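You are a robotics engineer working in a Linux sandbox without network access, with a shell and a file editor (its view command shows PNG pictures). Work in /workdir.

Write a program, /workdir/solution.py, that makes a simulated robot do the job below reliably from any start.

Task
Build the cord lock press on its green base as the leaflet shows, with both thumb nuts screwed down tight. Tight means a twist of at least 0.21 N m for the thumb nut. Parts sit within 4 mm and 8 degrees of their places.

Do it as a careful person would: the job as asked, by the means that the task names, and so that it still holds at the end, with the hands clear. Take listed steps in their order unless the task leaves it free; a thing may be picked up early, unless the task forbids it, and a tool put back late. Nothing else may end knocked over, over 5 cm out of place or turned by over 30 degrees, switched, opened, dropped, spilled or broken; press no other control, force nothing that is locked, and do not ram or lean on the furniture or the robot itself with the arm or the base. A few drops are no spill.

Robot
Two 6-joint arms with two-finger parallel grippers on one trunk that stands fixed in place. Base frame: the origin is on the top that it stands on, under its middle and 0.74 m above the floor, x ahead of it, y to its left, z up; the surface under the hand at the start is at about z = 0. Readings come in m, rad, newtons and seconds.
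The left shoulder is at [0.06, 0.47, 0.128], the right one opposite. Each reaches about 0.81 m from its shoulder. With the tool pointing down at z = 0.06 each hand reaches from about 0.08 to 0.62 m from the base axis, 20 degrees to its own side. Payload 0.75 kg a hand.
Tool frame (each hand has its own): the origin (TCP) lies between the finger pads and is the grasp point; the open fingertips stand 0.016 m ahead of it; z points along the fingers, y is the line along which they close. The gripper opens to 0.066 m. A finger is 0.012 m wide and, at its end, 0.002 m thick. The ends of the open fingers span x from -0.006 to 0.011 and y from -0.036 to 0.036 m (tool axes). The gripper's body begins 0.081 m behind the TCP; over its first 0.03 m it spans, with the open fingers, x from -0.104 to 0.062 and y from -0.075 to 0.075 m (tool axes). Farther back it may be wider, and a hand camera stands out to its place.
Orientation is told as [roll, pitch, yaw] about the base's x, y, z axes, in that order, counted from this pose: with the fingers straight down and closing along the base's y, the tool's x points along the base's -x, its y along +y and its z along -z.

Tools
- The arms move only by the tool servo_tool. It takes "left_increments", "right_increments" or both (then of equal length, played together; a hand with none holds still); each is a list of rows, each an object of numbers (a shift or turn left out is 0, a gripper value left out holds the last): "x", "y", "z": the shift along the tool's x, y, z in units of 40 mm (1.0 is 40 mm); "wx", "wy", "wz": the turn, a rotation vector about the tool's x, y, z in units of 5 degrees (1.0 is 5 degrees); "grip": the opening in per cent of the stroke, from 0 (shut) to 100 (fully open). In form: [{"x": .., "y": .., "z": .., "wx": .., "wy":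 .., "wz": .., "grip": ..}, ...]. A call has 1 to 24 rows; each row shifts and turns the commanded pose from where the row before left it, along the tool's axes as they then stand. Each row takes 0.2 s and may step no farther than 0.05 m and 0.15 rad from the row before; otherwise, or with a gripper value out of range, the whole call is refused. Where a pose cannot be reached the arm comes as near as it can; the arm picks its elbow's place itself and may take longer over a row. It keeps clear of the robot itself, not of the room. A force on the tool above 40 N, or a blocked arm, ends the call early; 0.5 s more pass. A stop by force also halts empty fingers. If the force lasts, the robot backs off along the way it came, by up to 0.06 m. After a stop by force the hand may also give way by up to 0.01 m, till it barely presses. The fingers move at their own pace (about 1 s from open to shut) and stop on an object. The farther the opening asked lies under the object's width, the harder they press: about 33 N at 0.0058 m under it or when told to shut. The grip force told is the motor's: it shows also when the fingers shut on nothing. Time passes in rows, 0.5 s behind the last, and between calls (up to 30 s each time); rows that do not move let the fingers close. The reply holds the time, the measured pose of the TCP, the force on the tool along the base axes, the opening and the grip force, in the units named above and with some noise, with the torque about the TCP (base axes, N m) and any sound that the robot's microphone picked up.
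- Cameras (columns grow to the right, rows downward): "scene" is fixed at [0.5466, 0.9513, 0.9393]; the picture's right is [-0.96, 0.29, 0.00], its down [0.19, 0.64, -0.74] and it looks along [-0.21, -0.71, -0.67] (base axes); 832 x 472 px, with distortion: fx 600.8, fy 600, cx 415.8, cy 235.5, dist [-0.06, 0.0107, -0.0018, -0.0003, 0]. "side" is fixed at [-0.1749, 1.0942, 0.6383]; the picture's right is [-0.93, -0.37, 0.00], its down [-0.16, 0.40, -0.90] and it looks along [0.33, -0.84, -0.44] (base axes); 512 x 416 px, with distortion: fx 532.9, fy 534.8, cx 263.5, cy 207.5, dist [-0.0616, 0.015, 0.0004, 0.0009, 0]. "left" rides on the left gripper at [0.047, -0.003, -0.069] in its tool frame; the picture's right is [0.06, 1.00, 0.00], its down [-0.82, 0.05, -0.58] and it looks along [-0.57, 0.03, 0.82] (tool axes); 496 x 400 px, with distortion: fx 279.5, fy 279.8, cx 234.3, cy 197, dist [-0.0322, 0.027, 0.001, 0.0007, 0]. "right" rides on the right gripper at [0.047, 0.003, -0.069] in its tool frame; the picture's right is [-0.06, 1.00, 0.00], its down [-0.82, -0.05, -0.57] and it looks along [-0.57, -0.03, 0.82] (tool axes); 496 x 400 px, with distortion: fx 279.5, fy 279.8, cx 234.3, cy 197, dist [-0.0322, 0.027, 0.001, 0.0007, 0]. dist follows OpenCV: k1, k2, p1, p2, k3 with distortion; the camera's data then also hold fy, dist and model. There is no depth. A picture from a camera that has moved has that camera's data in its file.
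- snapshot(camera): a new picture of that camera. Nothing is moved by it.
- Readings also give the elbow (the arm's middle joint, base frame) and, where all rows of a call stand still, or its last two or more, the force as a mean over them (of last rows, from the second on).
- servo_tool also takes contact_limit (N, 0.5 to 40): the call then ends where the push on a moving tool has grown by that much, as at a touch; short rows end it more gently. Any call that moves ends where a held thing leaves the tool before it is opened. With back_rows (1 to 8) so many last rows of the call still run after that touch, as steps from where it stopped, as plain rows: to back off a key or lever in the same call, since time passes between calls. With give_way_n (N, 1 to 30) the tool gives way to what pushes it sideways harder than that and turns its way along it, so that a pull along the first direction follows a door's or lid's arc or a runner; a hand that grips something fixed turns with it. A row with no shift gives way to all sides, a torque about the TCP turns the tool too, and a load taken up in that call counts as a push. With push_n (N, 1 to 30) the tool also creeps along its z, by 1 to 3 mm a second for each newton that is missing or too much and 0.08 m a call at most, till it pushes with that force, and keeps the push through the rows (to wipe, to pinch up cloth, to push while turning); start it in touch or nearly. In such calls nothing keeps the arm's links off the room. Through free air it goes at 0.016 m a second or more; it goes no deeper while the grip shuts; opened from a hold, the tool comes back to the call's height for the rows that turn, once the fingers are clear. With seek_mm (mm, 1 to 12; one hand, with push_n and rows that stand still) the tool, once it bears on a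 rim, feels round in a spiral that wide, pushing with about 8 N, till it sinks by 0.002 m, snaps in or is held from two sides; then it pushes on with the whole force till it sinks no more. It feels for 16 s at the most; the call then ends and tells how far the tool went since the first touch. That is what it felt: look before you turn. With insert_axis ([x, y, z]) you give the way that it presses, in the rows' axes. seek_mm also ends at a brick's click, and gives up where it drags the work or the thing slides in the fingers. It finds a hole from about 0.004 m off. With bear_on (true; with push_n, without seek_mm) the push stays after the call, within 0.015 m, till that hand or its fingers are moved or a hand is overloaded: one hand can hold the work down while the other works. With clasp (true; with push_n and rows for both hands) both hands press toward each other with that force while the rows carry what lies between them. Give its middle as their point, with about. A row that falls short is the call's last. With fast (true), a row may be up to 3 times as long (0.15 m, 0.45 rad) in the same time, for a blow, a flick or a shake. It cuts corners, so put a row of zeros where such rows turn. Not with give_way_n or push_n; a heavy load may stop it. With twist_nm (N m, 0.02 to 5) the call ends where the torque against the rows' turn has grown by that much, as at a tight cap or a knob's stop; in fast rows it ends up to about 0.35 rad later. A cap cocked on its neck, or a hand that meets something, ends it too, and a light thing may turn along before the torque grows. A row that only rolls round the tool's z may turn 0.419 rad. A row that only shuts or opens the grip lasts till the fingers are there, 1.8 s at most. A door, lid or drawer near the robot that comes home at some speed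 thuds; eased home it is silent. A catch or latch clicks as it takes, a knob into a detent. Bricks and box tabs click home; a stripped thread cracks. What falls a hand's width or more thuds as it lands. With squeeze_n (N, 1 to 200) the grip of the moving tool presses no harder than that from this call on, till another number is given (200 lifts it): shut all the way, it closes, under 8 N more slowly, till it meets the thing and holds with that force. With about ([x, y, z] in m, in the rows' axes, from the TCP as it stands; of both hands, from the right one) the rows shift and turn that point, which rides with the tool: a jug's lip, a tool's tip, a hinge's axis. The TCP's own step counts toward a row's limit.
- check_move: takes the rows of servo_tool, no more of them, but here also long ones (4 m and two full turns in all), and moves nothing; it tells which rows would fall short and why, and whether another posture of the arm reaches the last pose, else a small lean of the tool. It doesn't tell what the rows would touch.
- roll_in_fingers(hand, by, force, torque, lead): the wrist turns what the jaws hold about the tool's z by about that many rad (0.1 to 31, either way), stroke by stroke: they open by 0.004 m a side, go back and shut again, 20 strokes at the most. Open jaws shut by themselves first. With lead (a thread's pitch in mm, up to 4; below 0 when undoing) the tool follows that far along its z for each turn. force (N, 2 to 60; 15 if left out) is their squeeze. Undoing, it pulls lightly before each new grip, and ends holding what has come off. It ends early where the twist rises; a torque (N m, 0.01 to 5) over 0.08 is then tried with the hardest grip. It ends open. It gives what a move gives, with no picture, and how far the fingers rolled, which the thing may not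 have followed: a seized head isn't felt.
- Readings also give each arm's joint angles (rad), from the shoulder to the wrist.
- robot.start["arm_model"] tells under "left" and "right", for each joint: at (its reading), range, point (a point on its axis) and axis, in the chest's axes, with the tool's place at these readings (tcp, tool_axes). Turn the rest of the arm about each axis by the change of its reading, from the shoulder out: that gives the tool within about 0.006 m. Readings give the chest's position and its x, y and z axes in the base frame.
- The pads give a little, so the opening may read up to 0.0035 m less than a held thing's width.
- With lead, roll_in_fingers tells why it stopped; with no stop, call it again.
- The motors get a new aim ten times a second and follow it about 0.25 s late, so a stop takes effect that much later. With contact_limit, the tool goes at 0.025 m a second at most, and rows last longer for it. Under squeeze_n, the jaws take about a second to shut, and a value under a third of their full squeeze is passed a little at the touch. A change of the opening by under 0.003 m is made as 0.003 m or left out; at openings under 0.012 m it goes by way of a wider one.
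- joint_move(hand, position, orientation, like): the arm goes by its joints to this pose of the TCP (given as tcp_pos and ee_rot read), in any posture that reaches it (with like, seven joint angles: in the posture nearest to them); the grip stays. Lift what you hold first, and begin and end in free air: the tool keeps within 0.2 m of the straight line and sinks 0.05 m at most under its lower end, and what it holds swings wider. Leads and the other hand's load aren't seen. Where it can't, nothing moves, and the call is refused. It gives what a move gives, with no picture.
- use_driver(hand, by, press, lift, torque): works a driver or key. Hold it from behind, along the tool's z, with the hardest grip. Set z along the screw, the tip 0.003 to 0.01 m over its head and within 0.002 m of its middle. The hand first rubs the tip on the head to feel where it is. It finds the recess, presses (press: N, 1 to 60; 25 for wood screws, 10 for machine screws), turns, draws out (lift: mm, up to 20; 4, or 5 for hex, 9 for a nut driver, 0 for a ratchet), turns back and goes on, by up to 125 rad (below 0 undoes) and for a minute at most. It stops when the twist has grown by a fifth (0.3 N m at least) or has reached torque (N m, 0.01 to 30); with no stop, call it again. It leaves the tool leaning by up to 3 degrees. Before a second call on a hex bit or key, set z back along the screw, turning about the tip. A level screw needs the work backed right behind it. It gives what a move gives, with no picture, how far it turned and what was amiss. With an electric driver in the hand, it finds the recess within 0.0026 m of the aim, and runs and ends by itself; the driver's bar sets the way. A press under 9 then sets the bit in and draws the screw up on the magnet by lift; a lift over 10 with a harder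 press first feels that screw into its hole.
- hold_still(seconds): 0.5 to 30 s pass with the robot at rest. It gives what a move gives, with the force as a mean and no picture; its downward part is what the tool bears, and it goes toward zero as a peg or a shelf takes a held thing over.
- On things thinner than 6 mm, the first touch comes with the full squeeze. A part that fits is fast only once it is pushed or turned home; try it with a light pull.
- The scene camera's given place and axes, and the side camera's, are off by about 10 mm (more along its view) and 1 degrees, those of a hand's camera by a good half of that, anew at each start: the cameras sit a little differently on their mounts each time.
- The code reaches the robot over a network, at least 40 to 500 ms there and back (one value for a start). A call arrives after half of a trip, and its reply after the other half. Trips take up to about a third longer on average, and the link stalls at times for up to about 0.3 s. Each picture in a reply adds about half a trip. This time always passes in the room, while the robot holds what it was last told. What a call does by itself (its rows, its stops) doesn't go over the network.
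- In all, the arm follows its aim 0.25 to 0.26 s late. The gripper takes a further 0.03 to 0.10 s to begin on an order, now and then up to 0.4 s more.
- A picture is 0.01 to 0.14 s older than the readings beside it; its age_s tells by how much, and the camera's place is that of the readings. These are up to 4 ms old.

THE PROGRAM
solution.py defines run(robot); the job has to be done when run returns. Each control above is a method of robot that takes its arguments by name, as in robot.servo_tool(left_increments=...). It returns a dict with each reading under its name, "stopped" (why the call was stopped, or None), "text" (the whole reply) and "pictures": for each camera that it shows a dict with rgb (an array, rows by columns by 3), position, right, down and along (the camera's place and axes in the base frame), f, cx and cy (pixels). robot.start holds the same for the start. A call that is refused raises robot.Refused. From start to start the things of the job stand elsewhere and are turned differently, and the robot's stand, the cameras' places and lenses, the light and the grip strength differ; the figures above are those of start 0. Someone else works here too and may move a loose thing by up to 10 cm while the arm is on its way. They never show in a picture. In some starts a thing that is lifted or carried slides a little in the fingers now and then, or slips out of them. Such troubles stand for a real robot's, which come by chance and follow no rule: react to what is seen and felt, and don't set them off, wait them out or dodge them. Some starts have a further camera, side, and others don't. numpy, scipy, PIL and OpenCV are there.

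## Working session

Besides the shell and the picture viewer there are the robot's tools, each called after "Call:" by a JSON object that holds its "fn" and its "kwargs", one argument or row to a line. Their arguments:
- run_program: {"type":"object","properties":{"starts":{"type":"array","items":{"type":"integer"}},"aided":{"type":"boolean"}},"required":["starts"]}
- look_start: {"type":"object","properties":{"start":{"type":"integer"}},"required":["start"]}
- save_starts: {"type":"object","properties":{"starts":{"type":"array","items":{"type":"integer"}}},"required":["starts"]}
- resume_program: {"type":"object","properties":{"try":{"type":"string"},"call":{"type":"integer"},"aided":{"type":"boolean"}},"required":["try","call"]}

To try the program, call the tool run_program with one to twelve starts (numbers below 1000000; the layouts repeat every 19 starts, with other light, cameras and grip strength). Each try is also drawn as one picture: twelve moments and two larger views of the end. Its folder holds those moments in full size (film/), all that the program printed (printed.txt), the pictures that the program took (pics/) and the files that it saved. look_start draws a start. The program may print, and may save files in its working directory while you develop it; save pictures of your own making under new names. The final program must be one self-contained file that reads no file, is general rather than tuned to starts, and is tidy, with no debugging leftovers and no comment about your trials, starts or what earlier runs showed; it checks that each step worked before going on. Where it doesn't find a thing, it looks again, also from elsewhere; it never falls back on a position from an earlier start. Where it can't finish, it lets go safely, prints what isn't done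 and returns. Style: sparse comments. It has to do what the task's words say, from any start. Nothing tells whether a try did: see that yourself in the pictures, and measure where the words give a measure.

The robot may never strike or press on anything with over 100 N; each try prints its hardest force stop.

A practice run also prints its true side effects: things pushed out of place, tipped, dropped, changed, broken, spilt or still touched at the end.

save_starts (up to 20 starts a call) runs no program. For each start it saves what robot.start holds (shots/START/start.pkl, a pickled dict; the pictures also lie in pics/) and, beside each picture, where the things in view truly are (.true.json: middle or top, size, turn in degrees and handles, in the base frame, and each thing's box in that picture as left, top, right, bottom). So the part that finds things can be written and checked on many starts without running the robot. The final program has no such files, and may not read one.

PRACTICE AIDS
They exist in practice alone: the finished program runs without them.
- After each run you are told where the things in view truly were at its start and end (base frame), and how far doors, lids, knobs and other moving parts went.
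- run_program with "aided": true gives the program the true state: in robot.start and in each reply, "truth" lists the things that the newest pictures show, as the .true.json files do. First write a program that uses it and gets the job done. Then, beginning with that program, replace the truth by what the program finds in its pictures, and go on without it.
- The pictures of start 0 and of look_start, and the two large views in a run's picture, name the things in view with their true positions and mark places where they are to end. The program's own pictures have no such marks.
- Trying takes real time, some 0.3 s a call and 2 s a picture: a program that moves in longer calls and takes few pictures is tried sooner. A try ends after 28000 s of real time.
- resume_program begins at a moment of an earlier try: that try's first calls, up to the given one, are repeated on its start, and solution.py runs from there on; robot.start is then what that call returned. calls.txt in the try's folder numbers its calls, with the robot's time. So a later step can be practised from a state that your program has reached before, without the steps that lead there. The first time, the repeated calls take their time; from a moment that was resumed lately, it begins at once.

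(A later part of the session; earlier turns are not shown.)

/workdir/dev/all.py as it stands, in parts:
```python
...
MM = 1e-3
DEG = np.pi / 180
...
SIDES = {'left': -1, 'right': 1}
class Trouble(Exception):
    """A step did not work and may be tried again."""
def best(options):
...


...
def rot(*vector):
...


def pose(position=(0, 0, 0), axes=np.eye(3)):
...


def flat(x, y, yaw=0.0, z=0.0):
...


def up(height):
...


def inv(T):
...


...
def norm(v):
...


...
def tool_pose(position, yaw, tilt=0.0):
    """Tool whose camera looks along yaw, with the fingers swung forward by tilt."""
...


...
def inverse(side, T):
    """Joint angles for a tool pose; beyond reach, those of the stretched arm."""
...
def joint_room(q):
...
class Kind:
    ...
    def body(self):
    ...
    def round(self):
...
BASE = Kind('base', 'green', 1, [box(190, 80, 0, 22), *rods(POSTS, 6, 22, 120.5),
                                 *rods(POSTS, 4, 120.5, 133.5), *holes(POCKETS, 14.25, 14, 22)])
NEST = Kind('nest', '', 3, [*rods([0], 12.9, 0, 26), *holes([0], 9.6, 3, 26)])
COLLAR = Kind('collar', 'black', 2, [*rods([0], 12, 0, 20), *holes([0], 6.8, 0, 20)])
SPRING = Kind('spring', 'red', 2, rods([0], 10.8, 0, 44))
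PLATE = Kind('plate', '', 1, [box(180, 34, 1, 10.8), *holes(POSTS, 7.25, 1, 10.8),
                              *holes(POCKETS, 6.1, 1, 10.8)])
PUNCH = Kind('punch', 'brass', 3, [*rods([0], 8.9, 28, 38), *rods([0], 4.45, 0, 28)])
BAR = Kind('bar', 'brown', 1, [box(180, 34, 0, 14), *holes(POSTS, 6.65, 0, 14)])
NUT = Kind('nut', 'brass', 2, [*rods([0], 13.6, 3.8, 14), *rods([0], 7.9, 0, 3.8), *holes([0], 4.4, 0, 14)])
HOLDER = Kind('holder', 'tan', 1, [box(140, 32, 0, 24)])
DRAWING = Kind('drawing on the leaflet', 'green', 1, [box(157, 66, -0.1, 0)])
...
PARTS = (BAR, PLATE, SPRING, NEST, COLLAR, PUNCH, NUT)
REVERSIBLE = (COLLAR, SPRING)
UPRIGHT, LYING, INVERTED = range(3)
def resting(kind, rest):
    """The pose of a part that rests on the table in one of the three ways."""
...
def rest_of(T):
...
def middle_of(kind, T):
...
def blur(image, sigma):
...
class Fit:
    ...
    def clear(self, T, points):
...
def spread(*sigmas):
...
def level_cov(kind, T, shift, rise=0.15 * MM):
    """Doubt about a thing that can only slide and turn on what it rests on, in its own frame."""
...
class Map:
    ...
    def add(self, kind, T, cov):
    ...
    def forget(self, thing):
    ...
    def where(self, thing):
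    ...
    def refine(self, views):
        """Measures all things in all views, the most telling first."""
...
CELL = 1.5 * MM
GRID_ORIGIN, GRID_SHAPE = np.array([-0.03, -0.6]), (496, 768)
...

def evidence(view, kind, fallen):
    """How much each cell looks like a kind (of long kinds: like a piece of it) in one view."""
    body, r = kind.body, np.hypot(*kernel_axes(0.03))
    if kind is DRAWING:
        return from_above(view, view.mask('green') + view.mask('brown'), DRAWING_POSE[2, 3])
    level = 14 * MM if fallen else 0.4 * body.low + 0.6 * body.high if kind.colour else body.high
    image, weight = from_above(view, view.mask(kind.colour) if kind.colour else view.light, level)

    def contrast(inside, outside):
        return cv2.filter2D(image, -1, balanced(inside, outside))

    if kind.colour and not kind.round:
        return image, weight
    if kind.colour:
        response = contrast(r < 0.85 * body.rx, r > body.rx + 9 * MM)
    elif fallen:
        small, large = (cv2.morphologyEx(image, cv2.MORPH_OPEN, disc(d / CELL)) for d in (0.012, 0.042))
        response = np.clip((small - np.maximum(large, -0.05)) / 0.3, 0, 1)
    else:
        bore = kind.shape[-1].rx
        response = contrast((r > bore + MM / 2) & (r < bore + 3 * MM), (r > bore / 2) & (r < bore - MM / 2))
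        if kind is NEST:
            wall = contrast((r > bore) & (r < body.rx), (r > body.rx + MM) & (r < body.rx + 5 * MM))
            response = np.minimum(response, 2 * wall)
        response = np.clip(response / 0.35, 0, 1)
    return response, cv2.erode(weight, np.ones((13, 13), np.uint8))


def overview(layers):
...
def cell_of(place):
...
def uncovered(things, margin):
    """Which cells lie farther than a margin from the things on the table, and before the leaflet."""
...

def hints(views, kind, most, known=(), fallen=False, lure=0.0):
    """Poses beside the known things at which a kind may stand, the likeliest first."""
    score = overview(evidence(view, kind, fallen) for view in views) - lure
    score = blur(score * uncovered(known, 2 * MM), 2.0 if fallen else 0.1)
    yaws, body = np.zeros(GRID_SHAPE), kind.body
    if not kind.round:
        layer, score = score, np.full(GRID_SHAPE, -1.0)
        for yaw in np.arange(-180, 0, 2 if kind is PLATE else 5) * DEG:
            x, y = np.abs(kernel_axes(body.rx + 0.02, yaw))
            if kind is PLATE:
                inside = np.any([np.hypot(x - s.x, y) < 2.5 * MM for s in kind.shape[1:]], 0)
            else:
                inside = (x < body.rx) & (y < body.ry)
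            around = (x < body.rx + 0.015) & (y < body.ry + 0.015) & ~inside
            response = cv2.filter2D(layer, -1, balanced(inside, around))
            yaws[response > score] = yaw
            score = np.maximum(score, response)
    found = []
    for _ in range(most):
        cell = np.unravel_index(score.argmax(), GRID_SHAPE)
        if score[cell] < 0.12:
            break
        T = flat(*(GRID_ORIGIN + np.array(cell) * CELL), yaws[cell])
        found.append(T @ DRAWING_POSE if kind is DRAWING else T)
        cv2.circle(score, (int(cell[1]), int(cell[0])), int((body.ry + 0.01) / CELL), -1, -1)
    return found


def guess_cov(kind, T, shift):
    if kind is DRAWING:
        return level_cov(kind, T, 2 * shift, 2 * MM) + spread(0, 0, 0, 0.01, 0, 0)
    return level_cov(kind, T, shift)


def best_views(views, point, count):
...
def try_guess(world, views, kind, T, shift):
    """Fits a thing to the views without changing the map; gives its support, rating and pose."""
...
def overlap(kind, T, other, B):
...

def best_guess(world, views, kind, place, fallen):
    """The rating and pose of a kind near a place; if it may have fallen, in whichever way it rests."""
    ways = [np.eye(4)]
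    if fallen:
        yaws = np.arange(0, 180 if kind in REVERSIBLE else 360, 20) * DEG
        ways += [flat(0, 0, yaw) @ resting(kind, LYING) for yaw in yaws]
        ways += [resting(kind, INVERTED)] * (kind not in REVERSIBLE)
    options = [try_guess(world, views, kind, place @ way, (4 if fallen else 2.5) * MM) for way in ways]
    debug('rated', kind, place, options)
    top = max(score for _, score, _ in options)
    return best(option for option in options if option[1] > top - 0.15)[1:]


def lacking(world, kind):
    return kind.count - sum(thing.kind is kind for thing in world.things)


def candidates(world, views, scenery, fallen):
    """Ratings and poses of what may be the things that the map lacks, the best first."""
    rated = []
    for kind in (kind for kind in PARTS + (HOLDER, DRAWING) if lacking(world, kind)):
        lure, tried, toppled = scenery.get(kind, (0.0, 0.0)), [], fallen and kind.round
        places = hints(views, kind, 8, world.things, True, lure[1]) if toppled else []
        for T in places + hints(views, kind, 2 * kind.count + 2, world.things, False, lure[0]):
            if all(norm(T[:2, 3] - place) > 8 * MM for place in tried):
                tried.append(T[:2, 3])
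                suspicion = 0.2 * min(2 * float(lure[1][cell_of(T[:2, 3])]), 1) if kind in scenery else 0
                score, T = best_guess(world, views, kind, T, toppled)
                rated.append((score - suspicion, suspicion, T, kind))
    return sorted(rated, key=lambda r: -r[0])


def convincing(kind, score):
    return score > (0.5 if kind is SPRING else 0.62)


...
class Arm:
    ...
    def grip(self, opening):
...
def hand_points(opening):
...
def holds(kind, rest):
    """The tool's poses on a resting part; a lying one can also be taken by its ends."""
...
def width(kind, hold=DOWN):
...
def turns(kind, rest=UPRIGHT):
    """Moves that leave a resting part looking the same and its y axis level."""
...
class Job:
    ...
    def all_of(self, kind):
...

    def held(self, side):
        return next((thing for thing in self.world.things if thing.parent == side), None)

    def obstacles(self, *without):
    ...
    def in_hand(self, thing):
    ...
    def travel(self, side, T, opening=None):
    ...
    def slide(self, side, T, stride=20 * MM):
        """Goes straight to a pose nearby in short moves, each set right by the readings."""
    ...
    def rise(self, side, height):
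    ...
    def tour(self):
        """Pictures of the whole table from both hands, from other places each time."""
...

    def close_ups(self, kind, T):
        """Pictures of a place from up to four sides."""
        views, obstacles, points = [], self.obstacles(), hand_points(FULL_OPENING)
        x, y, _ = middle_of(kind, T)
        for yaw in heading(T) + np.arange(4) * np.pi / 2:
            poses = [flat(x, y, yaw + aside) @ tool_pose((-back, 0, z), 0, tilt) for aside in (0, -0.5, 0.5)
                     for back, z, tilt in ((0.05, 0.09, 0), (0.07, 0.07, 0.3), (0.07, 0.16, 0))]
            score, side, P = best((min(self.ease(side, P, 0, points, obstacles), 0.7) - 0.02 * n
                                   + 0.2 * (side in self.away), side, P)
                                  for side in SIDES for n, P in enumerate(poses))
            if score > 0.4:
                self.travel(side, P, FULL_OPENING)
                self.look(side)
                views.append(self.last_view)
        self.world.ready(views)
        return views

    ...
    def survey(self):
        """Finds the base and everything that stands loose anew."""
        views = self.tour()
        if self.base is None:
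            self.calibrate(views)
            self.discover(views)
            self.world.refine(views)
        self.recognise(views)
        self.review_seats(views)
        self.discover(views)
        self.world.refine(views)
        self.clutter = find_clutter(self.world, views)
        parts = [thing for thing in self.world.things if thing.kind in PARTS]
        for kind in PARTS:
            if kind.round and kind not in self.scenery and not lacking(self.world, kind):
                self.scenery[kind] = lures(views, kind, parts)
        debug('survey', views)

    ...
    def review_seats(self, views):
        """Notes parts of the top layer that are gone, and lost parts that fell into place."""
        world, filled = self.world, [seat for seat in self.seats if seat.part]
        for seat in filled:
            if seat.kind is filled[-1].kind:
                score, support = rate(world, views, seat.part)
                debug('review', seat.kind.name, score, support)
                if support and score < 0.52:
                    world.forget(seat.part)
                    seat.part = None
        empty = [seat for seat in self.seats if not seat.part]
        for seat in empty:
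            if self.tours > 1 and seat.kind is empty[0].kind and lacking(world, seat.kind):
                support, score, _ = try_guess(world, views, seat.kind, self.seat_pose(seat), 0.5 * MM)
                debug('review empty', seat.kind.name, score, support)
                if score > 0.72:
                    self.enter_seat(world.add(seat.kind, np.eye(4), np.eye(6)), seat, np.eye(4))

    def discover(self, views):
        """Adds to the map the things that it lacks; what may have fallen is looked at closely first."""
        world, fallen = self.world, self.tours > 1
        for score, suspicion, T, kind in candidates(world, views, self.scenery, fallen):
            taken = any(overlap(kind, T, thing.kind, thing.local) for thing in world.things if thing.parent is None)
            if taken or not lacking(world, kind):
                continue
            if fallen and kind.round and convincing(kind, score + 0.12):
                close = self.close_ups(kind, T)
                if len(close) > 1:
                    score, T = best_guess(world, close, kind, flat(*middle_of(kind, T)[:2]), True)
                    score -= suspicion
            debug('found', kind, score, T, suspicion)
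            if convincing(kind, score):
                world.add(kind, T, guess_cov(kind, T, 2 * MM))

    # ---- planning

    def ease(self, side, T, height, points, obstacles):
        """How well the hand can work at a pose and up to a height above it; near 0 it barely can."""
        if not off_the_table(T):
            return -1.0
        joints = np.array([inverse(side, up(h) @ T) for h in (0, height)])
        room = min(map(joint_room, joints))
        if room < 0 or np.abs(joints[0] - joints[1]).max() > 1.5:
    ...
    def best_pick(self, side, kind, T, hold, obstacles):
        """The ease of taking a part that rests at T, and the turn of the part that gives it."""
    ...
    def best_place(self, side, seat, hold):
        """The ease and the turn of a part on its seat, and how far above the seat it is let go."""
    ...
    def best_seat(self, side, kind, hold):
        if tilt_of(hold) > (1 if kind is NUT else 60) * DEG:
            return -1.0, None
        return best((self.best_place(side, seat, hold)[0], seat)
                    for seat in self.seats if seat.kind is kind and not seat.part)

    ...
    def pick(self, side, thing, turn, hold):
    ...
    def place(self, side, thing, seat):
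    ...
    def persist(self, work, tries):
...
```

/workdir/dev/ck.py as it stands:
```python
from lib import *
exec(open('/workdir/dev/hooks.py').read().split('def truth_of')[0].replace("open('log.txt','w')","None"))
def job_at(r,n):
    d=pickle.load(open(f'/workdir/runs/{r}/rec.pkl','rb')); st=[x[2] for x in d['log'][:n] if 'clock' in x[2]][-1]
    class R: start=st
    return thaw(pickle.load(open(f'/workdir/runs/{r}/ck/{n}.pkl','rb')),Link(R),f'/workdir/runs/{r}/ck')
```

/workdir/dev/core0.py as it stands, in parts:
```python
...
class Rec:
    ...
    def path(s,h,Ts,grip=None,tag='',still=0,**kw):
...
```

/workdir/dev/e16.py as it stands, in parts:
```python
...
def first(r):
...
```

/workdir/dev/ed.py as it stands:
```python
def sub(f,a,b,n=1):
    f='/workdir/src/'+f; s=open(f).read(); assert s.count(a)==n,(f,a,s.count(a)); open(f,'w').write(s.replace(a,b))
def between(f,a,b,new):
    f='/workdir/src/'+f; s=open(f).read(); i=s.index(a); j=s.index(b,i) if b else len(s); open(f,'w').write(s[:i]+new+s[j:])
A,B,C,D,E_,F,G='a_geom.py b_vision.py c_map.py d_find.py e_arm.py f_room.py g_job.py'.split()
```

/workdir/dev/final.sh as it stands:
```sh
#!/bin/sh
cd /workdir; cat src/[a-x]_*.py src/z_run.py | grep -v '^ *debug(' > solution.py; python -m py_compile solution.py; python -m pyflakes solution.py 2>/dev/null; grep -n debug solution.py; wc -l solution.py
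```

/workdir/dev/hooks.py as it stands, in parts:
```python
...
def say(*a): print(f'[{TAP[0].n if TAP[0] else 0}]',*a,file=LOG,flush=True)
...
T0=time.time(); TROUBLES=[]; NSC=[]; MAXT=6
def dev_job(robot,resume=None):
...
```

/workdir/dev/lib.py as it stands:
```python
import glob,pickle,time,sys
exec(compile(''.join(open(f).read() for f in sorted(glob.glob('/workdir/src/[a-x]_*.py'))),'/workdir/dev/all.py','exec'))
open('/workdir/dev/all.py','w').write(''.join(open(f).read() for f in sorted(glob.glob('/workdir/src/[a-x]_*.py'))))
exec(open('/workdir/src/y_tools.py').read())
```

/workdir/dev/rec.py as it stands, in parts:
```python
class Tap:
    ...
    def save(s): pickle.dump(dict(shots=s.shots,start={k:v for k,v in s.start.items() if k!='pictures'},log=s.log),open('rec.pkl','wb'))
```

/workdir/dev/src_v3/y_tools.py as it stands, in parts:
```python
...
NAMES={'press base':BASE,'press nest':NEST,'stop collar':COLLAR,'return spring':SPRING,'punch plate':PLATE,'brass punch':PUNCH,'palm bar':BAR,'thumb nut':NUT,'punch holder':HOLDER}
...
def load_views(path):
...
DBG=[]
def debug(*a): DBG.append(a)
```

```bash
cd /workdir; cat > dev/x7.py <<'E'
MAXT=9
def drop(job,thing,goal,rng):
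    k=thing.kind; opts=[]
    for side in SIDES:
        for hold in holds(k,UPRIGHT):
            s,turn=job.best_pick(side,k,thing.local,hold,job.obstacles(thing))
            pts=hand_points(width(k)+.02); ob=job.obstacles(thing)
            e,G=best((job.ease(side,goal@t@hold,.02,pts,ob),goal@t@hold) for t in turns(k))
            opts.append((min(s,e),side,turn,hold,G))
    sc,side,turn,hold,G=best(opts)
    if sc<.2: say('SKIP',k.name); return
    try:
        job.pick(side,thing,turn,hold)
        job.travel(side,up(.03)@G); job.slide(side,G); job.arms[side].grip(width(k)+.02); say('DROP',k.name,goal[:3,3])
    except Trouble as e: say('TROUBLE',e)
    job.world.forget(thing); job.rise(side,.06)
def run(robot):
    job=dev_job(robot); rng=np.random.default_rng(int(abs(robot.start['left_tcp_pos'][0]+robot.start['right_tcp_pos'][1])*1e6)); U=rng.uniform
    try:
        job.survey(); B=job.base.local; s=rng.choice([-1,1])
        for k,x in zip(rng.permutation([NEST,COLLAR,SPRING,PUNCH,NUT])[:2],(-.03,.03)):
            drop(job,rng.choice(job.all_of(k)),B@pose((x+U(-.01,.01),-s*U(.012,.022),.022+U(.012,.04)),rot(U(-.3,.3),U(-.3,.3),0)),rng)
        a,b=rng.permutation([PLATE,BAR])
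        drop(job,job.all_of(a)[0],B@pose((U(-.05,.05),s*U(.03,.055),.15),rot(0,0,U(-.4,.4))),rng)
        other=rng.choice([t for t in job.world.things if t.parent is None and t.kind in(HOLDER,NEST,NUT,COLLAR) and abs(t.local[1,3])<.25 and .15<t.local[0,3]<.42])
        drop(job,job.all_of(b)[0],flat(*other.local[:2,3],U(0,3))@pose((U(-.06,.06),U(-.01,.01),.11)),rng)
        debug('checkpoint',job)
        job.tour()
    except Exception: say(traceback.format_exc())
    say('END t=%.0f real=%.0f'%(job.link.state['clock'],time.time()-T0))
    TAP[0].save()
E
dev/build.sh src/y_tools.py dev/rec.py dev/hooks.py dev/x7.py
```

```text
(no output)
```

Call:
{"fn": "run_program", "kwargs": {
  "starts": [48,49,50,51,52,53],
  "aided": true
}}

```text
start 48: the program ran to its end; ended at 291 s after 171 calls; force stops 0; side effects: none; picture: runs/024_start48/film.png
truly, at the start (base frame, m): press base middle [0.148, -0.133, 0.067], turned -79.0 degrees; press nest middle [0.138, 0.114, 0.013], turned 112.0 degrees; brass punch middle [0.303, -0.177, 0.019], turned -11.0 degrees; press nest middle [0.244, 0.093, 0.013], turned -166.0 degrees; brass punch middle [0.192, -0.276, 0.019], turned -92.0 degrees; press nest middle [0.253, -0.023, 0.013], turned 176.0 degrees; brass punch middle [0.463, -0.171, 0.019], turned -48.0 degrees; stop collar middle [0.404, -0.154, 0.01], turned 81.0 degrees; return spring middle [0.463, 0.158, 0.023], turned 117.0 degrees; stop collar middle [0.186, 0.009, 0.01], turned 4.0 degrees; return spring middle [0.421, 0.102, 0.023], turned -138.0 degrees; punch plate middle [0.334, 0.106, 0.006], turned 102.0 degrees; palm bar middle [0.459, -0.034, 0.007], turned -91.0 degrees; thumb nut middle [0.395, -0.404, 0.007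], turned 34.0 degrees; thumb nut middle [0.506, -0.391, 0.007], turned 63.0 degrees; punch holder middle [0.31, -0.27, 0.012], turned 0.0 degrees
truly, at the end (base frame, m): press base middle [0.148, -0.133, 0.067], turned -79.0 degrees; press nest middle [0.138, 0.114, 0.013], turned 112.0 degrees; brass punch middle [0.303, -0.177, 0.019], turned -11.0 degrees; press nest middle [0.244, 0.093, 0.013], turned -166.0 degrees; brass punch middle [0.192, -0.276, 0.019], turned -92.0 degrees; press nest middle [0.253, -0.023, 0.013], turned 176.0 degrees; brass punch middle [0.463, -0.171, 0.019], turned -48.0 degrees; stop collar middle [0.407, -0.153, 0.01], turned 78.0 degrees; return spring middle [0.463, 0.158, 0.023], turned 117.0 degrees; stop collar middle [0.125, -0.106, 0.032], turned -102.0 degrees; return spring middle [0.421, 0.102, 0.023], turned -138.0 degrees; punch plate middle [0.208, -0.135, 0.006], turned 100.0 degrees; palm bar middle [0.369, -0.145, 0.007], turned -62.0 degrees; thumb nut middle [0.395, -0.404, 0.007], turned 34.0 degrees; thumb nut middle [0.134, -0.159, 0.029], turned 64.0 degrees; large spring middle [0.43, 0.425, 0.021], turned -90.0 degrees

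start 49: the program ran to its end; ended at 245 s after 153 calls; force stops 0; side effects: none; picture: runs/024_start49/film.png
truly, at the start (base frame, m): press base middle [0.355, -0.107, 0.067], turned -100.0 degrees; press nest middle [0.209, -0.182, 0.013], turned 17.0 degrees; brass punch middle [0.27, -0.349, 0.019], turned 104.0 degrees; press nest middle [0.114, 0.036, 0.013], turned 10.0 degrees; brass punch middle [0.403, -0.378, 0.019], turned 12.0 degrees; press nest middle [0.24, 0.091, 0.013], turned -83.0 degrees; brass punch middle [0.455, 0.014, 0.019], turned -87.0 degrees; stop collar middle [0.464, 0.095, 0.01], turned 88.0 degrees; return spring middle [0.186, 0.112, 0.023], turned 24.0 degrees; stop collar middle [0.327, 0.065, 0.01], turned -123.0 degrees; return spring middle [0.439, -0.325, 0.023], turned -3.0 degrees; punch plate middle [0.161, -0.088, 0.006], turned -174.0 degrees; palm bar middle [0.472, -0.132, 0.007], turned 74.0 degrees; thumb nut middle [0.353, -0.4, 0.007], turned 164.0 degrees; thumb nut middle [0.473, -0.265, 0.007], turned -51.0 degrees; large housing middle [0.27, 0.235, 0.018], turned -82.0 degrees
truly, at the end (base frame, m): press base middle [0.355, -0.107, 0.067], turned -100.0 degrees; press nest middle [0.209, -0.182, 0.013], turned 17.0 degrees; brass punch middle [0.27, -0.349, 0.019], turned 104.0 degrees; press nest middle [0.365, -0.134, 0.035], turned 76.0 degrees; brass punch middle [0.403, -0.378, 0.019], turned 12.0 degrees; press nest middle [0.24, 0.091, 0.013], turned -83.0 degrees; brass punch middle [0.455, 0.014, 0.019], turned -87.0 degrees; stop collar middle [0.464, 0.095, 0.01], turned 88.0 degrees; return spring middle [0.372, -0.095, 0.045], turned 77.0 degrees;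 stop collar middle [0.327, 0.065, 0.01], turned -123.0 degrees; return spring middle [0.439, -0.325, 0.023], turned -3.0 degrees; punch plate middle [0.287, -0.103, 0.006], turned -103.0 degrees; palm bar middle [0.472, -0.132, 0.007], turned 74.0 degrees; thumb nut middle [0.353, -0.4, 0.007], turned 164.0 degrees; thumb nut middle [0.473, -0.265, 0.007], turned -51.0 degrees; large housing middle [0.26, 0.39, 0.018], turned -85.0 degrees

start 50: the program ran to its end; ended at 307 s after 168 calls; force stops 0; side effects: none; picture: runs/024_start50/film.png
truly, at the start (base frame, m): press base middle [0.34, 0.024, 0.067], turned -95.0 degrees; press nest middle [0.392, 0.253, 0.013], turned 174.0 degrees; brass punch middle [0.191, -0.129, 0.019], turned -87.0 degrees; press nest middle [0.248, 0.014, 0.013], turned -90.0 degrees; brass punch middle [0.427, -0.034, 0.019], turned -31.0 degrees; press nest middle [0.393, 0.321, 0.013], turned -93.0 degrees; brass punch middle [0.203, -0.062, 0.019], turned 92.0 degrees; stop collar middle [0.202, 0.305, 0.01], turned -31.0 degrees; return spring middle [0.496, 0.244, 0.023], turned 143.0 degrees; stop collar middle [0.339, 0.226, 0.01], turned -48.0 degrees; return spring middle [0.481, -0.109, 0.023], turned -5.0 degrees; punch plate middle [0.156, 0.159, 0.006], turned -142.0 degrees; palm bar middle [0.483, 0.01, 0.007], turned -86.0 degrees; thumb nut middle [0.451, -0.198, 0.007], turned -78.0 degrees; thumb nut middle [0.131, -0.074, 0.007], turned 40.0 degrees; punch holder middle [0.31, -0.12, 0.012], turned 0.0 degrees
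truly, at the end (base frame, m): press base middle [0.34, 0.024, 0.067], turned -95.0 degrees; press nest middle [0.392, 0.253, 0.013], turned 174.0 degrees; brass punch middle [0.191, -0.129, 0.019], turned -87.0 degrees; press nest middle [0.248, 0.014, 0.013], turned -90.0 degrees; brass punch middle [0.427, -0.034, 0.019], turned -31.0 degrees; press nest middle [0.393, 0.321, 0.013], turned -93.0 degrees; brass punch middle [0.203, -0.062, 0.019], turned 92.0 degrees; stop collar middle [0.202, 0.305, 0.01], turned -31.0 degrees; return spring middle [0.375, 0.03, 0.032], turned 124.0 degrees; stop collar middle [0.361, 0.05, 0.032], turned 38.0 degrees; return spring middle [0.481, -0.109, 0.023], turned -5.0 degrees; punch plate middle [0.313, 0.064, 0.028], turned -74.0 degrees; palm bar middle [0.266, -0.172, 0.007], turned -178.0 degrees; thumb nut middle [0.451, -0.198, 0.007], turned -78.0 degrees; thumb nut middle [0.131, -0.074, 0.007], turned 40.0 degrees; large housing middle [0.27, 0.385, 0.018], turned -82.0 degrees

start 51: the program ran to its end; ended at 232 s after 152 calls; force stops 0; side effects: none; picture: runs/024_start51/film.png
truly, at the start (base frame, m): press base middle [0.347, -0.124, 0.067], turned -87.0 degrees; press nest middle [0.295, 0.172, 0.013], turned 38.0 degrees; brass punch middle [0.298, 0.076, 0.019], turned -23.0 degrees; press nest middle [0.196, -0.217, 0.013], turned 90.0 degrees; brass punch middle [0.153, -0.233, 0.019], turned 131.0 degrees; press nest middle [0.355, 0.099, 0.013], turned -150.0 degrees; brass punch middle [0.353, 0.016, 0.019], turned 100.0 degrees; stop collar middle [0.402, 0.03, 0.01], turned -94.0 degrees; return spring middle [0.149, 0.007, 0.023], turned -104.0 degrees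; stop collar middle [0.435, 0.123, 0.01], turned -33.0 degrees; return spring middle [0.444, -0.237, 0.023], turned -81.0 degrees; punch plate middle [0.165, -0.071, 0.006], turned -5.0 degrees; palm bar middle [0.459, -0.036, 0.007], turned -91.0 degrees; thumb nut middle [0.454, -0.423, 0.007], turned 118.0 degrees; thumb nut middle [0.18, -0.147, 0.007], turned 19.0 degrees; punch holder middle [0.31, -0.27, 0.012], turned 0.0 degrees
truly, at the end (base frame, m): press base middle [0.347, -0.124, 0.067], turned -87.0 degrees; press nest middle [0.295, 0.172, 0.013], turned 38.0 degrees; brass punch middle [0.298, 0.076, 0.019], turned -23.0 degrees; press nest middle [0.196, -0.217, 0.013], turned 90.0 degrees; brass punch middle [0.153, -0.233, 0.019], turned 131.0 degrees; press nest middle [0.355, 0.099, 0.013], turned -150.0 degrees; brass punch middle [0.353, 0.016, 0.019], turned 100.0 degrees; stop collar middle [0.402, 0.03, 0.01], turned -94.0 degrees; return spring middle [0.149, 0.007, 0.023], turned -104.0 degrees; stop collar middle [0.435, 0.123, 0.01], turned -33.0 degrees; return spring middle [0.444, -0.237, 0.023], turned -81.0 degrees; punch plate middle [0.41, -0.108, 0.006], turned -86.0 degrees; palm bar middle [0.201, -0.222, 0.033], turned 70.0 degrees; thumb nut middle [0.454, -0.423, 0.007], turned 118.0 degrees; thumb nut middle [0.326, -0.093, 0.029], turned -8.0 degrees; large housing middle [0.26, 0.39, 0.018], turned -85.0 degrees

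start 52: the program ran to its end; ended at 254 s after 151 calls; force stops 0; side effects: none; picture: runs/024_start52/film.png
truly, at the start (base frame, m): press base middle [0.299, -0.127, 0.067], turned -90.0 degrees; press nest middle [0.376, 0.155, 0.013], turned -140.0 degrees; brass punch middle [0.394, -0.295, 0.019], turned 141.0 degrees; press nest middle [0.386, -0.244, 0.013], turned -130.0 degrees; brass punch middle [0.155, -0.216, 0.019], turned 134.0 degrees; press nest middle [0.423, 0.101, 0.013], turned -166.0 degrees; brass punch middle [0.144, -0.274, 0.019], turned -68.0 degrees; stop collar middle [0.237, 0.007, 0.01], turned 37.0 degrees; return spring middle [0.365, 0.037, 0.023], turned -147.0 degrees; stop collar middle [0.199, -0.19, 0.01], turned 124.0 degrees; return spring middle [0.287, 0.07, 0.023], turned -10.0 degrees; punch plate middle [0.124, -0.089, 0.006], turned 2.0 degrees; palm bar middle [0.451, -0.13, 0.007], turned -93.0 degrees; thumb nut middle [0.091, -0.178, 0.007], turned -106.0 degrees; thumb nut middle [0.255, -0.349, 0.007], turned -95.0 degrees; large spring middle [0.38, 0.425, 0.021], turned -90.0 degrees
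truly, at the end (base frame, m): press base middle [0.299, -0.127, 0.067], turned -90.0 degrees; press nest middle [0.376, 0.155, 0.013], turned -140.0 degrees; brass punch middle [0.394, -0.295, 0.019], turned 141.0 degrees; press nest middle [0.386, -0.244, 0.013], turned -130.0 degrees; brass punch middle [0.155, -0.216, 0.019], turned 134.0 degrees; press nest middle [0.423, 0.101, 0.013], turned -166.0 degrees; brass punch middle [0.144, -0.274, 0.019], turned -68.0 degrees; stop collar middle [0.165, 0.139, 0.01], turned -88.0 degrees; return spring middle [0.318, -0.083, 0.045], turned -55.0 degrees; stop collar middle [0.316, -0.154, 0.032], turned 11.0 degrees; return spring middle [0.287, 0.07, 0.023], turned -10.0 degrees; punch plate middle [0.315, 0.009, 0.006], turned 18.0 degrees; palm bar middle [0.451, -0.13, 0.007], turned -93.0 degrees; thumb nut middle [0.091, -0.178, 0.007], turned -106.0 degrees; thumb nut middle [0.255, -0.349, 0.007], turned -95.0 degrees; large housing middle [0.21, 0.39, 0.018], turned -85.0 degrees

start 53: the program ran to its end; ended at 329 s after 166 calls; force stops 0; side effects: none; picture: runs/024_start53/film.png
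truly, at the start (base frame, m): press base middle [0.348, 0.001, 0.067], turned -94.0 degrees; press nest middle [0.151, 0.122, 0.013], turned -99.0 degrees; brass punch middle [0.162, -0.004, 0.019], turned 172.0 degrees; press nest middle [0.17, 0.045, 0.013], turned -30.0 degrees; brass punch middle [0.243, 0.0, 0.019], turned 176.0 degrees; press nest middle [0.362, 0.153, 0.013], turned 103.0 degrees; brass punch middle [0.478, -0.311, 0.019], turned -148.0 degrees; stop collar middle [0.439, 0.076, 0.01], turned -85.0 degrees; return spring middle [0.49, 0.192, 0.023], turned -77.0 degrees; stop collar middle [0.313, 0.239, 0.01], turned -50.0 degrees; return spring middle [0.267, 0.223, 0.023], turned 10.0 degrees; punch plate middle [0.238, -0.309, 0.006], turned 130.0 degrees; palm bar middle [0.497, -0.045, 0.007], turned -89.0 degrees; thumb nut middle [0.215, -0.052, 0.007], turned 166.0 degrees; thumb nut middle [0.422, -0.132, 0.007], turned 136.0 degrees; punch holder middle [0.31, -0.17, 0.012], turned 0.0 degrees
truly, at the end (base frame, m): press base middle [0.348, 0.001, 0.067], turned -94.0 degrees; press nest middle [0.151, 0.122, 0.013], turned -99.0 degrees; brass punch middle [0.162, -0.004, 0.019], turned 172.0 degrees; press nest middle [0.19, -0.041, 0.013], turned -29.0 degrees; brass punch middle [0.252, -0.017, 0.008], turned -156.0 degrees; press nest middle [0.362, 0.153, 0.013], turned 103.0 degrees; brass punch middle [0.478, -0.311, 0.019], turned -148.0 degrees; stop collar middle [0.439, 0.076, 0.01], turned -85.0 degrees; return spring middle [0.49, 0.192, 0.023], turned -77.0 degrees; stop collar middle [0.313, 0.239, 0.01], turned -50.0 degrees; return spring middle [0.329, -0.022, 0.045], turned -132.0 degrees; punch plate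 middle [0.155, 0.064, 0.006], turned -14.0 degrees; palm bar middle [0.494, 0.035, 0.007], turned -90.0 degrees; thumb nut middle [0.215, -0.052, 0.007], turned 167.0 degrees; thumb nut middle [0.336, 0.02, 0.029], turned 104.0 degrees; large housing middle [0.245, 0.405, 0.018], turned -106.0 degrees
```

```bash
cd /workdir/dev; cp -r ../src src_v4; cat > _p.py <<'E'
from ed import *
sub(D,"def evidence(view, kind, fallen):","def evidence(view, kind, fallen, floor=0.0):")
sub(D,"if kind.colour else view.light, level)","if kind.colour else view.light, floor + level)")
sub(D,'''def hints(views, kind, most, known=(), fallen=False, lure=0.0):
    """Poses beside the known things at which a kind may stand, the likeliest first."""
    score = overview(evidence(view, kind, fallen) for view in views) - lure
    score = blur(score * uncovered(known, 2 * MM), 2.0 if fallen else 0.1)
''','''def hints(views, kind, most, area=1.0, fallen=False, lure=0.0, floor=0.0):
    """Poses within an area at which a kind may stand, the likeliest first."""
    score = overview(evidence(view, kind, fallen, floor) for view in views) - lure
    score = blur(score * area, 2.0 if fallen else 0.1)
''')
sub(D,"T = flat(*(GRID_ORIGIN + np.array(cell) * CELL), yaws[cell])","T = up(floor) @ flat(*(GRID_ORIGIN + np.array(cell) * CELL), yaws[cell])")
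sub(D,'''spread(0, 0, 0, 0.01, 0, 0)
    return level_cov''','''spread(0, 0, 0, 0.01, 0, 0)
    if not kind.round and T[2, 3] > 5 * MM:
        return level_cov(kind, T, shift, shift) + spread(0, 0, 0, 30 * shift, 10 * shift, 0)
    return level_cov''')
between(D,"def best_guess(","def lacking(",'''def ways_to_rest(kind, fallen, floor):
    """A round part may have toppled; a long one may lean on what it fell on."""
    ways = [np.eye(4)]
    if fallen and kind.round:
        yaws = np.arange(0, 180 if kind in REVERSIBLE else 360, 20) * DEG
        ways += [flat(0, 0, yaw) @ resting(kind, LYING) for yaw in yaws]
        ways += [resting(kind, INVERTED)] * (kind not in REVERSIBLE)
    elif floor:
        ways += [pose((0, 0, 0.09 * abs(lean) - floor), rot(0, lean, 0)) for lean in (-0.24, -0.15, 0.15, 0.24)]
    return ways


def best_guess(world, views, kind, place, fallen):
    """The rating and pose of a kind near a place, in whichever way it rests."""
    ways = ways_to_rest(kind, fallen, place[2, 3] * (kind in PARTS))
    options = [try_guess(world, views, kind, place @ way, (4 if len(ways) > 1 else 2.5) * MM) for way in ways]
    debug('rated', kind, place, options)
    top = max(score for _, score, _ in options)
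    return best(option for option in options if option[1] > top - 0.15)[1:]


''')
between(D,"def candidates(","def convincing(",'''def search_area(world, kind, floor):
    """Beside the known things; above the table, on the base or, for a long part, across anything."""
    if not floor:
        return uncovered(world.things, 2 * MM)
    return 1 - uncovered([thing for thing in world.things if thing.kind is BASE], 0) if kind.round else 1.0


def candidates(world, views, scenery, fallen, floor):
    """Ratings and poses of what may be the things that the map lacks, the best first."""
    rated = []
    for kind in (kind for kind in PARTS + (() if floor else (HOLDER, DRAWING)) if lacking(world, kind)):
        lure, area, tried = scenery.get(kind, (0.0, 0.0)), search_area(world, kind, floor), []
        places = hints(views, kind, 8, area, True, lure[1], floor) if fallen and kind.round else []
        for T in places + hints(views, kind, 2 * kind.count + 2, area, False, lure[0], floor):
            if all(norm(T[:2, 3] - place) > 8 * MM for place in tried):
                tried.append(T[:2, 3])
                suspicion = 0.2 * min(2 * float(lure[1][cell_of(T[:2, 3])]), 1) if kind in scenery else 0
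                score, T = best_guess(world, views, kind, T, fallen)
                rated.append((score - suspicion, suspicion, T, kind))
    return sorted(rated, key=lambda r: -r[0])


''')
between(G,"    def discover(self","    # ---- planning",'''    def discover(self, views, floor=0.0):
        """Adds to the map the things that it lacks; what may have fallen is looked at closely first."""
        world, fallen = self.world, self.tours > 1
        for score, suspicion, T, kind in candidates(world, views, self.scenery, fallen, floor):
            rivals = self.all_of(kind) if floor else [thing for thing in world.things if thing.parent is None]
            if not lacking(world, kind) or any(overlap(kind, T, thing.kind, world.where(thing)) for thing in rivals):
                continue
            if fallen and kind.round and convincing(kind, score + 0.12):
                close = self.close_ups(kind, T, floor)
                if len(close) > 1:
                    score, T = best_guess(world, close, kind, pose((*middle_of(kind, T)[:2], floor)), True)
                    score -= suspicion
            debug('found', kind, score, T, suspicion)
            if convincing(kind, score):
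                world.add(kind, T, guess_cov(kind, T, 2 * MM))

''')
sub(G,"def close_ups(self, kind, T):","def close_ups(self, kind, T, floor):")
sub(G,"tool_pose((-back, 0, z), 0, tilt) for aside","tool_pose((-back, 0, floor + z), 0, tilt) for aside")
sub(G,'''        self.discover(views)
        self.world.refine(views)
        self.clutter''','''        self.discover(views)
        if self.tours > 1:
            self.discover(views, BASE.body.high)
        self.world.refine(views)
        self.clutter''')
E
python _p.py; cat > e32.py <<'E'
from ck import *
for r in sys.argv[1:]:
    n=sorted(int(os.path.basename(f)[:-4]) for f in glob.glob(f'/workdir/runs/{r}/ck/*.pkl'))[-1]
    job=job_at(r,n); V,_=load_views(f'/workdir/runs/{r}/rec.pkl'); V=[v for v in V if v.n>n]; t0=time.time()
    truth={(t['name'],*t['centre']):t for v in V for t in v.truth or [] if t['name'] in NAMES}
    job.tour=lambda: (setattr(job,'tours',2),V)[1]; job.close_ups=lambda *a:[]; DBG.clear(); job.survey()
    print('==',r,'%.0fs'%(time.time()-t0),'lacking',[k.name for k in PARTS if lacking(job.world,k)])
    for d in DBG:
        if d[0]=='found' and d[2]>.45:
            k,sc,T=d[1:4]; c=middle_of(k,T); tr=min((t for t in truth.values() if NAMES[t['name']] is k),key=lambda t:norm(t['centre']-c))
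            print('  ',k.name,round(sc,2),c*1e3,'rest',rest_of(T),'err',(c-tr['centre'])*1e3,'tilt',round(np.arccos(T[2,2])/DEG),tr.get('tilt'))
    for th in job.world.things:
        if th.kind in PARTS and middle_of(th.kind,th.local)[2]>.026:
            print('   pick',th.kind.name,round(max(job.best_pick(s,th.kind,th.local,h,job.obstacles(th))[0] for s in SIDES for h in holds(th.kind,rest_of(th.local))),2))
E
export OMP_NUM_THREADS=1; (timeout 560 python e32.py 024_start48 024_start49 024_start50 > /tmp/a.txt 2>&1 &); timeout 560 python e32.py 024_start51 024_start52 024_start53; sleep 20; cat /tmp/a.txt
```

```text
== 024_start51 198s lacking []
   plate 0.88 [ 406.38 -108.98    5.4 ] rest 0 err [-3.62 -0.98 -0.6 ] tilt 0 0
   nest 0.52 [ 166.32 -298.74   12.89] rest 1 err [-29.68 -81.74  -0.11] tilt 90 0
   bar 0.92 [ 195.94 -221.37   33.46] rest 0 err [-5.06  0.63  0.46] tilt 2 0
   nest 0.9 [319.88 -95.97  34.93] rest 2 err [123.88 121.03  21.93] tilt 180 0
   nut 0.88 [322.48 -93.07  28.96] rest 0 err [-3.52 -0.07 -0.04] tilt 0 0
   pick bar 1.08
   pick nest 0.53
   pick nut 0.51
== 024_start52 64s lacking []
   collar 0.97 [166.45 137.71   9.98] rest 0 err [ 1.45 -1.29 -0.02] tilt 0 0
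   plate 0.91 [315.32   5.6    5.36] rest 0 err [ 0.32 -3.4  -0.64] tilt 0 180
   spring 0.99 [316.46 -87.59  43.96] rest 0 err [-1.54 -4.59 -1.04] tilt 0 0
   collar 0.95 [ 313.99 -157.16   32.01] rest 0 err [-2.01 -3.16  0.01] tilt 0 0
   pick spring 1.08
   pick collar 0.96
== 024_start53 199s lacking []
   bar 0.99 [499.45  36.22   7.  ] rest 0 err [ 5.45  1.22 -0.  ] tilt 0 0
   nest 0.89 [195.95 -40.39  13.01] rest 0 err [5.95 0.61 0.01] tilt 0 0
   plate 0.79 [159.75  63.32   5.38] rest 0 err [ 4.75 -0.68 -0.62] tilt 0 0
   punch 0.76 [258.72 -15.07   7.37] rest 1 err [ 6.72  1.93 -0.63] tilt 81 81
   spring 1.0 [333.95 -20.42  43.96] rest 0 err [ 4.95  1.58 -1.04] tilt 0 0
   nut 0.88 [340.82  20.69  29.  ] rest 0 err [ 4.82  0.69 -0.  ] tilt 0 0
   pick spring 1.08
   pick nut 0.71
== 024_start48 116s lacking []
   bar 1.0 [ 367.17 -136.52    7.  ] rest 0 err [-1.83  8.48  0.  ] tilt 0 0
   plate 0.89 [ 205.13 -129.68    5.39] rest 0 err [-2.87  5.32 -0.61] tilt 0 0
   collar 0.71 [266.36 531.13  12.02] rest 1 err [141.36 637.13 -19.98] tilt 90 0
   nut 0.81 [ 130.57 -154.12   28.99] rest 0 err [-3.43  4.88 -0.01] tilt 0 0
   pick nut 0.69
== 024_start49 112s lacking []
   plate 0.92 [ 287.12 -106.53    5.41] rest 0 err [ 0.12 -3.53 -0.59] tilt 0 0
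   spring 0.53 [ 442.5 -318.    22. ] rest 0 err [ 3.5  7.  -1. ] tilt 0 0
   nest 0.93 [ 364.16 -138.52   35.  ] rest 0 err [-0.84 -4.52 -0.  ] tilt 0 0
   pick nest 1.08
== 024_start50 68s lacking []
Traceback (most recent call last):
  File "/workdir/dev/e32.py", line 10, in <module>
    k,sc,T=d[1:4]; c=middle_of(k,T); tr=min((t for t in truth.values() if NAMES[t['name']] is k),key=lambda t:norm(t['centre']-c))
                                        ~~~^^^^^^^^^^^^^^^^^^^^^^^^^^^^^^^^^^^^^^^^^^^^^^^^^^^^^^^^^^^^^^^^^^^^^^^^^^^^^^^^^^^^^^^
ValueError: min() iterable argument is empty
```

```bash
cd /workdir/dev; cat > _p.py <<'E'
from ed import *
between(D,"def candidates(","def convincing(",'''def candidates(world, views, kind, floor, lure, fallen):
    """Ratings, suspicions and poses of what may be a thing of a kind at a level."""
    area, tried = search_area(world, kind, floor), []
    standing, toppled = lure or (0.0, np.zeros(GRID_SHAPE))
    places = hints(views, kind, 8, area, True, toppled, floor) if fallen and kind.round else []
    for T in places + hints(views, kind, 2 * kind.count + 2, area, False, standing, floor):
        if all(norm(T[:2, 3] - place) > 8 * MM for place in tried):
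            tried.append(T[:2, 3])
            suspicion = 0.2 * min(2 * float(toppled[cell_of(T[:2, 3])]), 1)
            score, T = best_guess(world, views, kind, T, fallen)
            yield score - suspicion, suspicion, T


''')
between(G,"    def discover(self","            rivals =",'''    def discover(self, views):
        """Adds to the map the things that it lacks; what may have fallen is looked at closely first."""
        world, fallen = self.world, self.tours > 1
        levels = [(kind, 0.0) for kind in (*PARTS, HOLDER, DRAWING)]
        levels += [(seat.kind, BASE.body.high) for seat in self.empty_seats()[:1] if fallen]
        found = [(*candidate, kind, floor) for kind, floor in levels if lacking(world, kind)
                 for candidate in candidates(world, views, kind, floor, self.scenery.get(kind), fallen)]
        for score, suspicion, T, kind, floor in sorted(found, key=lambda candidate: -candidate[0]):
''')
sub(G,'''        if self.tours > 1:
            self.discover(views, BASE.body.high)
''','')
sub(G,'''    def held(self, side):''','''    def empty_seats(self):
        return [seat for seat in self.seats if not seat.part]

    def held(self, side):''')
sub(G,'''        empty = [seat for seat in self.seats if not seat.part]
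        for seat in empty:''','''        empty = self.empty_seats()
        for seat in empty:''')
sub(G,'''            empty = [seat for seat in self.seats if not seat.part]
            if not empty:''','''            empty = self.empty_seats()
            if not empty:''')
sub(G,'''for seat in self.seats if seat.kind is kind and not seat.part)''','''for seat in self.empty_seats() if seat.kind is kind)''')
sub(G,'''for seat in self.seats if not seat.part]
        return missing''','''for seat in self.empty_seats()]
        return missing''')
E
python _p.py; sed -i 's/tr=min((t for t in truth.values() if NAMES\[t\[.name.\]\] is k),key=lambda t:norm(t\[.centre.\]-c))/tr=min((t for t in truth.values() if NAMES[t["name"]] is k),key=lambda t:norm(t["centre"]-c),default=dict(centre=0*c))/; s/for r in sys.argv\[1:\]:/for r,want in zip(sys.argv[1::2],sys.argv[2::2]):/; s/DBG.clear();/DBG.clear(); job.empty_seats=lambda:[s for s in job.seats if s.kind.name==want];/' e32.py; export OMP_NUM_THREADS=1; (timeout 560 python e32.py 024_start48 collar 024_start50 plate 024_start50 spring > /tmp/a.txt 2>&1 &); timeout 560 python e32.py 024_start51 bar 024_start50 collar 024_start52 collar; sleep 20; cat /tmp/a.txt
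```

```text
== 024_start51 132s lacking ['nest', 'nut']
   bar 0.92 [ 195.94 -221.37   33.46] rest 0 err [-5.06  0.63  0.46] tilt 2 0
   plate 0.88 [ 406.38 -108.98    5.4 ] rest 0 err [-3.62 -0.98 -0.6 ] tilt 0 0
   pick bar 1.08
== 024_start50 77s lacking ['plate', 'spring']
   collar 0.96 [355.2   48.92  31.97] rest 0 err [-5.8  -1.08 -0.03] tilt 0 0
   drawing on the leaflet 0.93 [552.71 -87.07  57.26] rest 1 err [552.71 -87.07  57.26] tilt 60 None
   bar 0.9 [ 259.51 -173.82    7.04] rest 0 err [-6.49 -1.82  0.04] tilt 0 0
   plate 0.48 [421.34 531.76   5.4 ] rest 0 err [108.34 467.76 -22.6 ] tilt 0 0
   pick collar 0.96
== 024_start52 66s lacking ['spring']
   collar 0.97 [166.45 137.71   9.98] rest 0 err [ 1.45 -1.29 -0.02] tilt 0 0
   collar 0.95 [ 313.99 -157.16   32.01] rest 0 err [-2.01 -3.16  0.01] tilt 0 0
   plate 0.91 [315.32   5.6    5.36] rest 0 err [ 0.32 -3.4  -0.64] tilt 0 180
   pick collar 0.96
== 024_start48 81s lacking ['nut']
   bar 1.0 [ 367.17 -136.52    7.  ] rest 0 err [-1.83  8.48  0.  ] tilt 0 0
   collar 0.94 [ 121.69 -102.92   32.01] rest 0 err [-3.31  3.08  0.01] tilt 0 0
   plate 0.89 [ 205.13 -129.68    5.39] rest 0 err [-2.87  5.32 -0.61] tilt 0 0
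   pick collar 0.96
== 024_start50 72s lacking ['spring']
   plate 0.95 [307.48  62.81  26.27] rest 0 err [-5.52 -1.19 -1.73] tilt 1 0
   drawing on the leaflet 0.93 [552.71 -87.07  57.26] rest 1 err [552.71 -87.07  57.26] tilt 60 None
   bar 0.9 [ 259.51 -173.82    7.04] rest 0 err [-6.49 -1.82  0.04] tilt 0 0
   collar 0.75 [255.21 536.46  12.01] rest 1 err [ 53.21 231.46   2.01] tilt 90 0
   pick plate 0.06
== 024_start50 69s lacking ['plate']
   drawing on the leaflet 0.93 [552.71 -87.07  57.26] rest 1 err [552.71 -87.07  57.26] tilt 60 None
   bar 0.9 [ 259.51 -173.82    7.04] rest 0 err [-6.49 -1.82  0.04] tilt 0 0
   spring 0.81 [366.83  29.09  32.76] rest 1 err [-8.17 -0.91  0.76] tilt 90 90
   collar 0.75 [255.21 536.46  12.01] rest 1 err [ 53.21 231.46   2.01] tilt 90 0
   plate 0.48 [421.34 531.76   5.4 ] rest 0 err [108.34 467.76 -22.6 ] tilt 0 0
   pick spring 0.68
```

```bash
cd /workdir; cat > dev/x8.py <<'E'
MAXT=9
def run(robot):
    job=dev_job(robot); rng=np.random.default_rng(int(abs(robot.start['left_tcp_pos'][0]+robot.start['right_tcp_pos'][1])*1e6)); U=rng.uniform
    todo=set(rng.choice(14,2,replace=False).tolist()); plain=job.place
    def place(side,thing,seat):
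        n=14-len(job.empty_seats())
        if n not in todo: return plain(side,thing,seat)
        todo.remove(n); hold=inv(job.in_hand(thing)); turn=job.best_place(side,seat,hold)[1]
        opts=[job.world.where(job.base)@pose((seat.x*U(.3,1),s*U(.025,.045),.149))@turn@hold for s in (1,-1)]
        T=max(opts,key=lambda T:min(joint_room(inverse(side,T)),.1)+U(0,.01))
        job.travel(side,T); job.arms[side].grip(width(thing.kind)+.02); say('DROP',thing.kind.name,n); job.world.forget(thing)
        raise Trouble('dropped')
    job.place=place; fz=globals()['freeze']
    def freeze2(j):
        del j.place; r=fz(j); j.place=place; return r
    globals()['freeze']=freeze2
    try:
        job.persist(job.build,20); job.persist(job.withdraw,3)
    except Exception: say(traceback.format_exc())
    say('END',sum(bool(s.part) for s in job.seats),[s.tight for s in job.seats[-2:]],'troubles',len(TROUBLES),'t=%.0f real=%.0f cpu=%.0f'%(job.link.state['clock'],time.time()-T0,time.process_time()))
    TAP[0].save()
E
sed -i 's/^MAXT=9/MAXT=6/' dev/x8.py; dev/final.sh; dev/build.sh src/y_tools.py dev/rec.py dev/hooks.py dev/x8.py
```

```text
2077 solution.py
```

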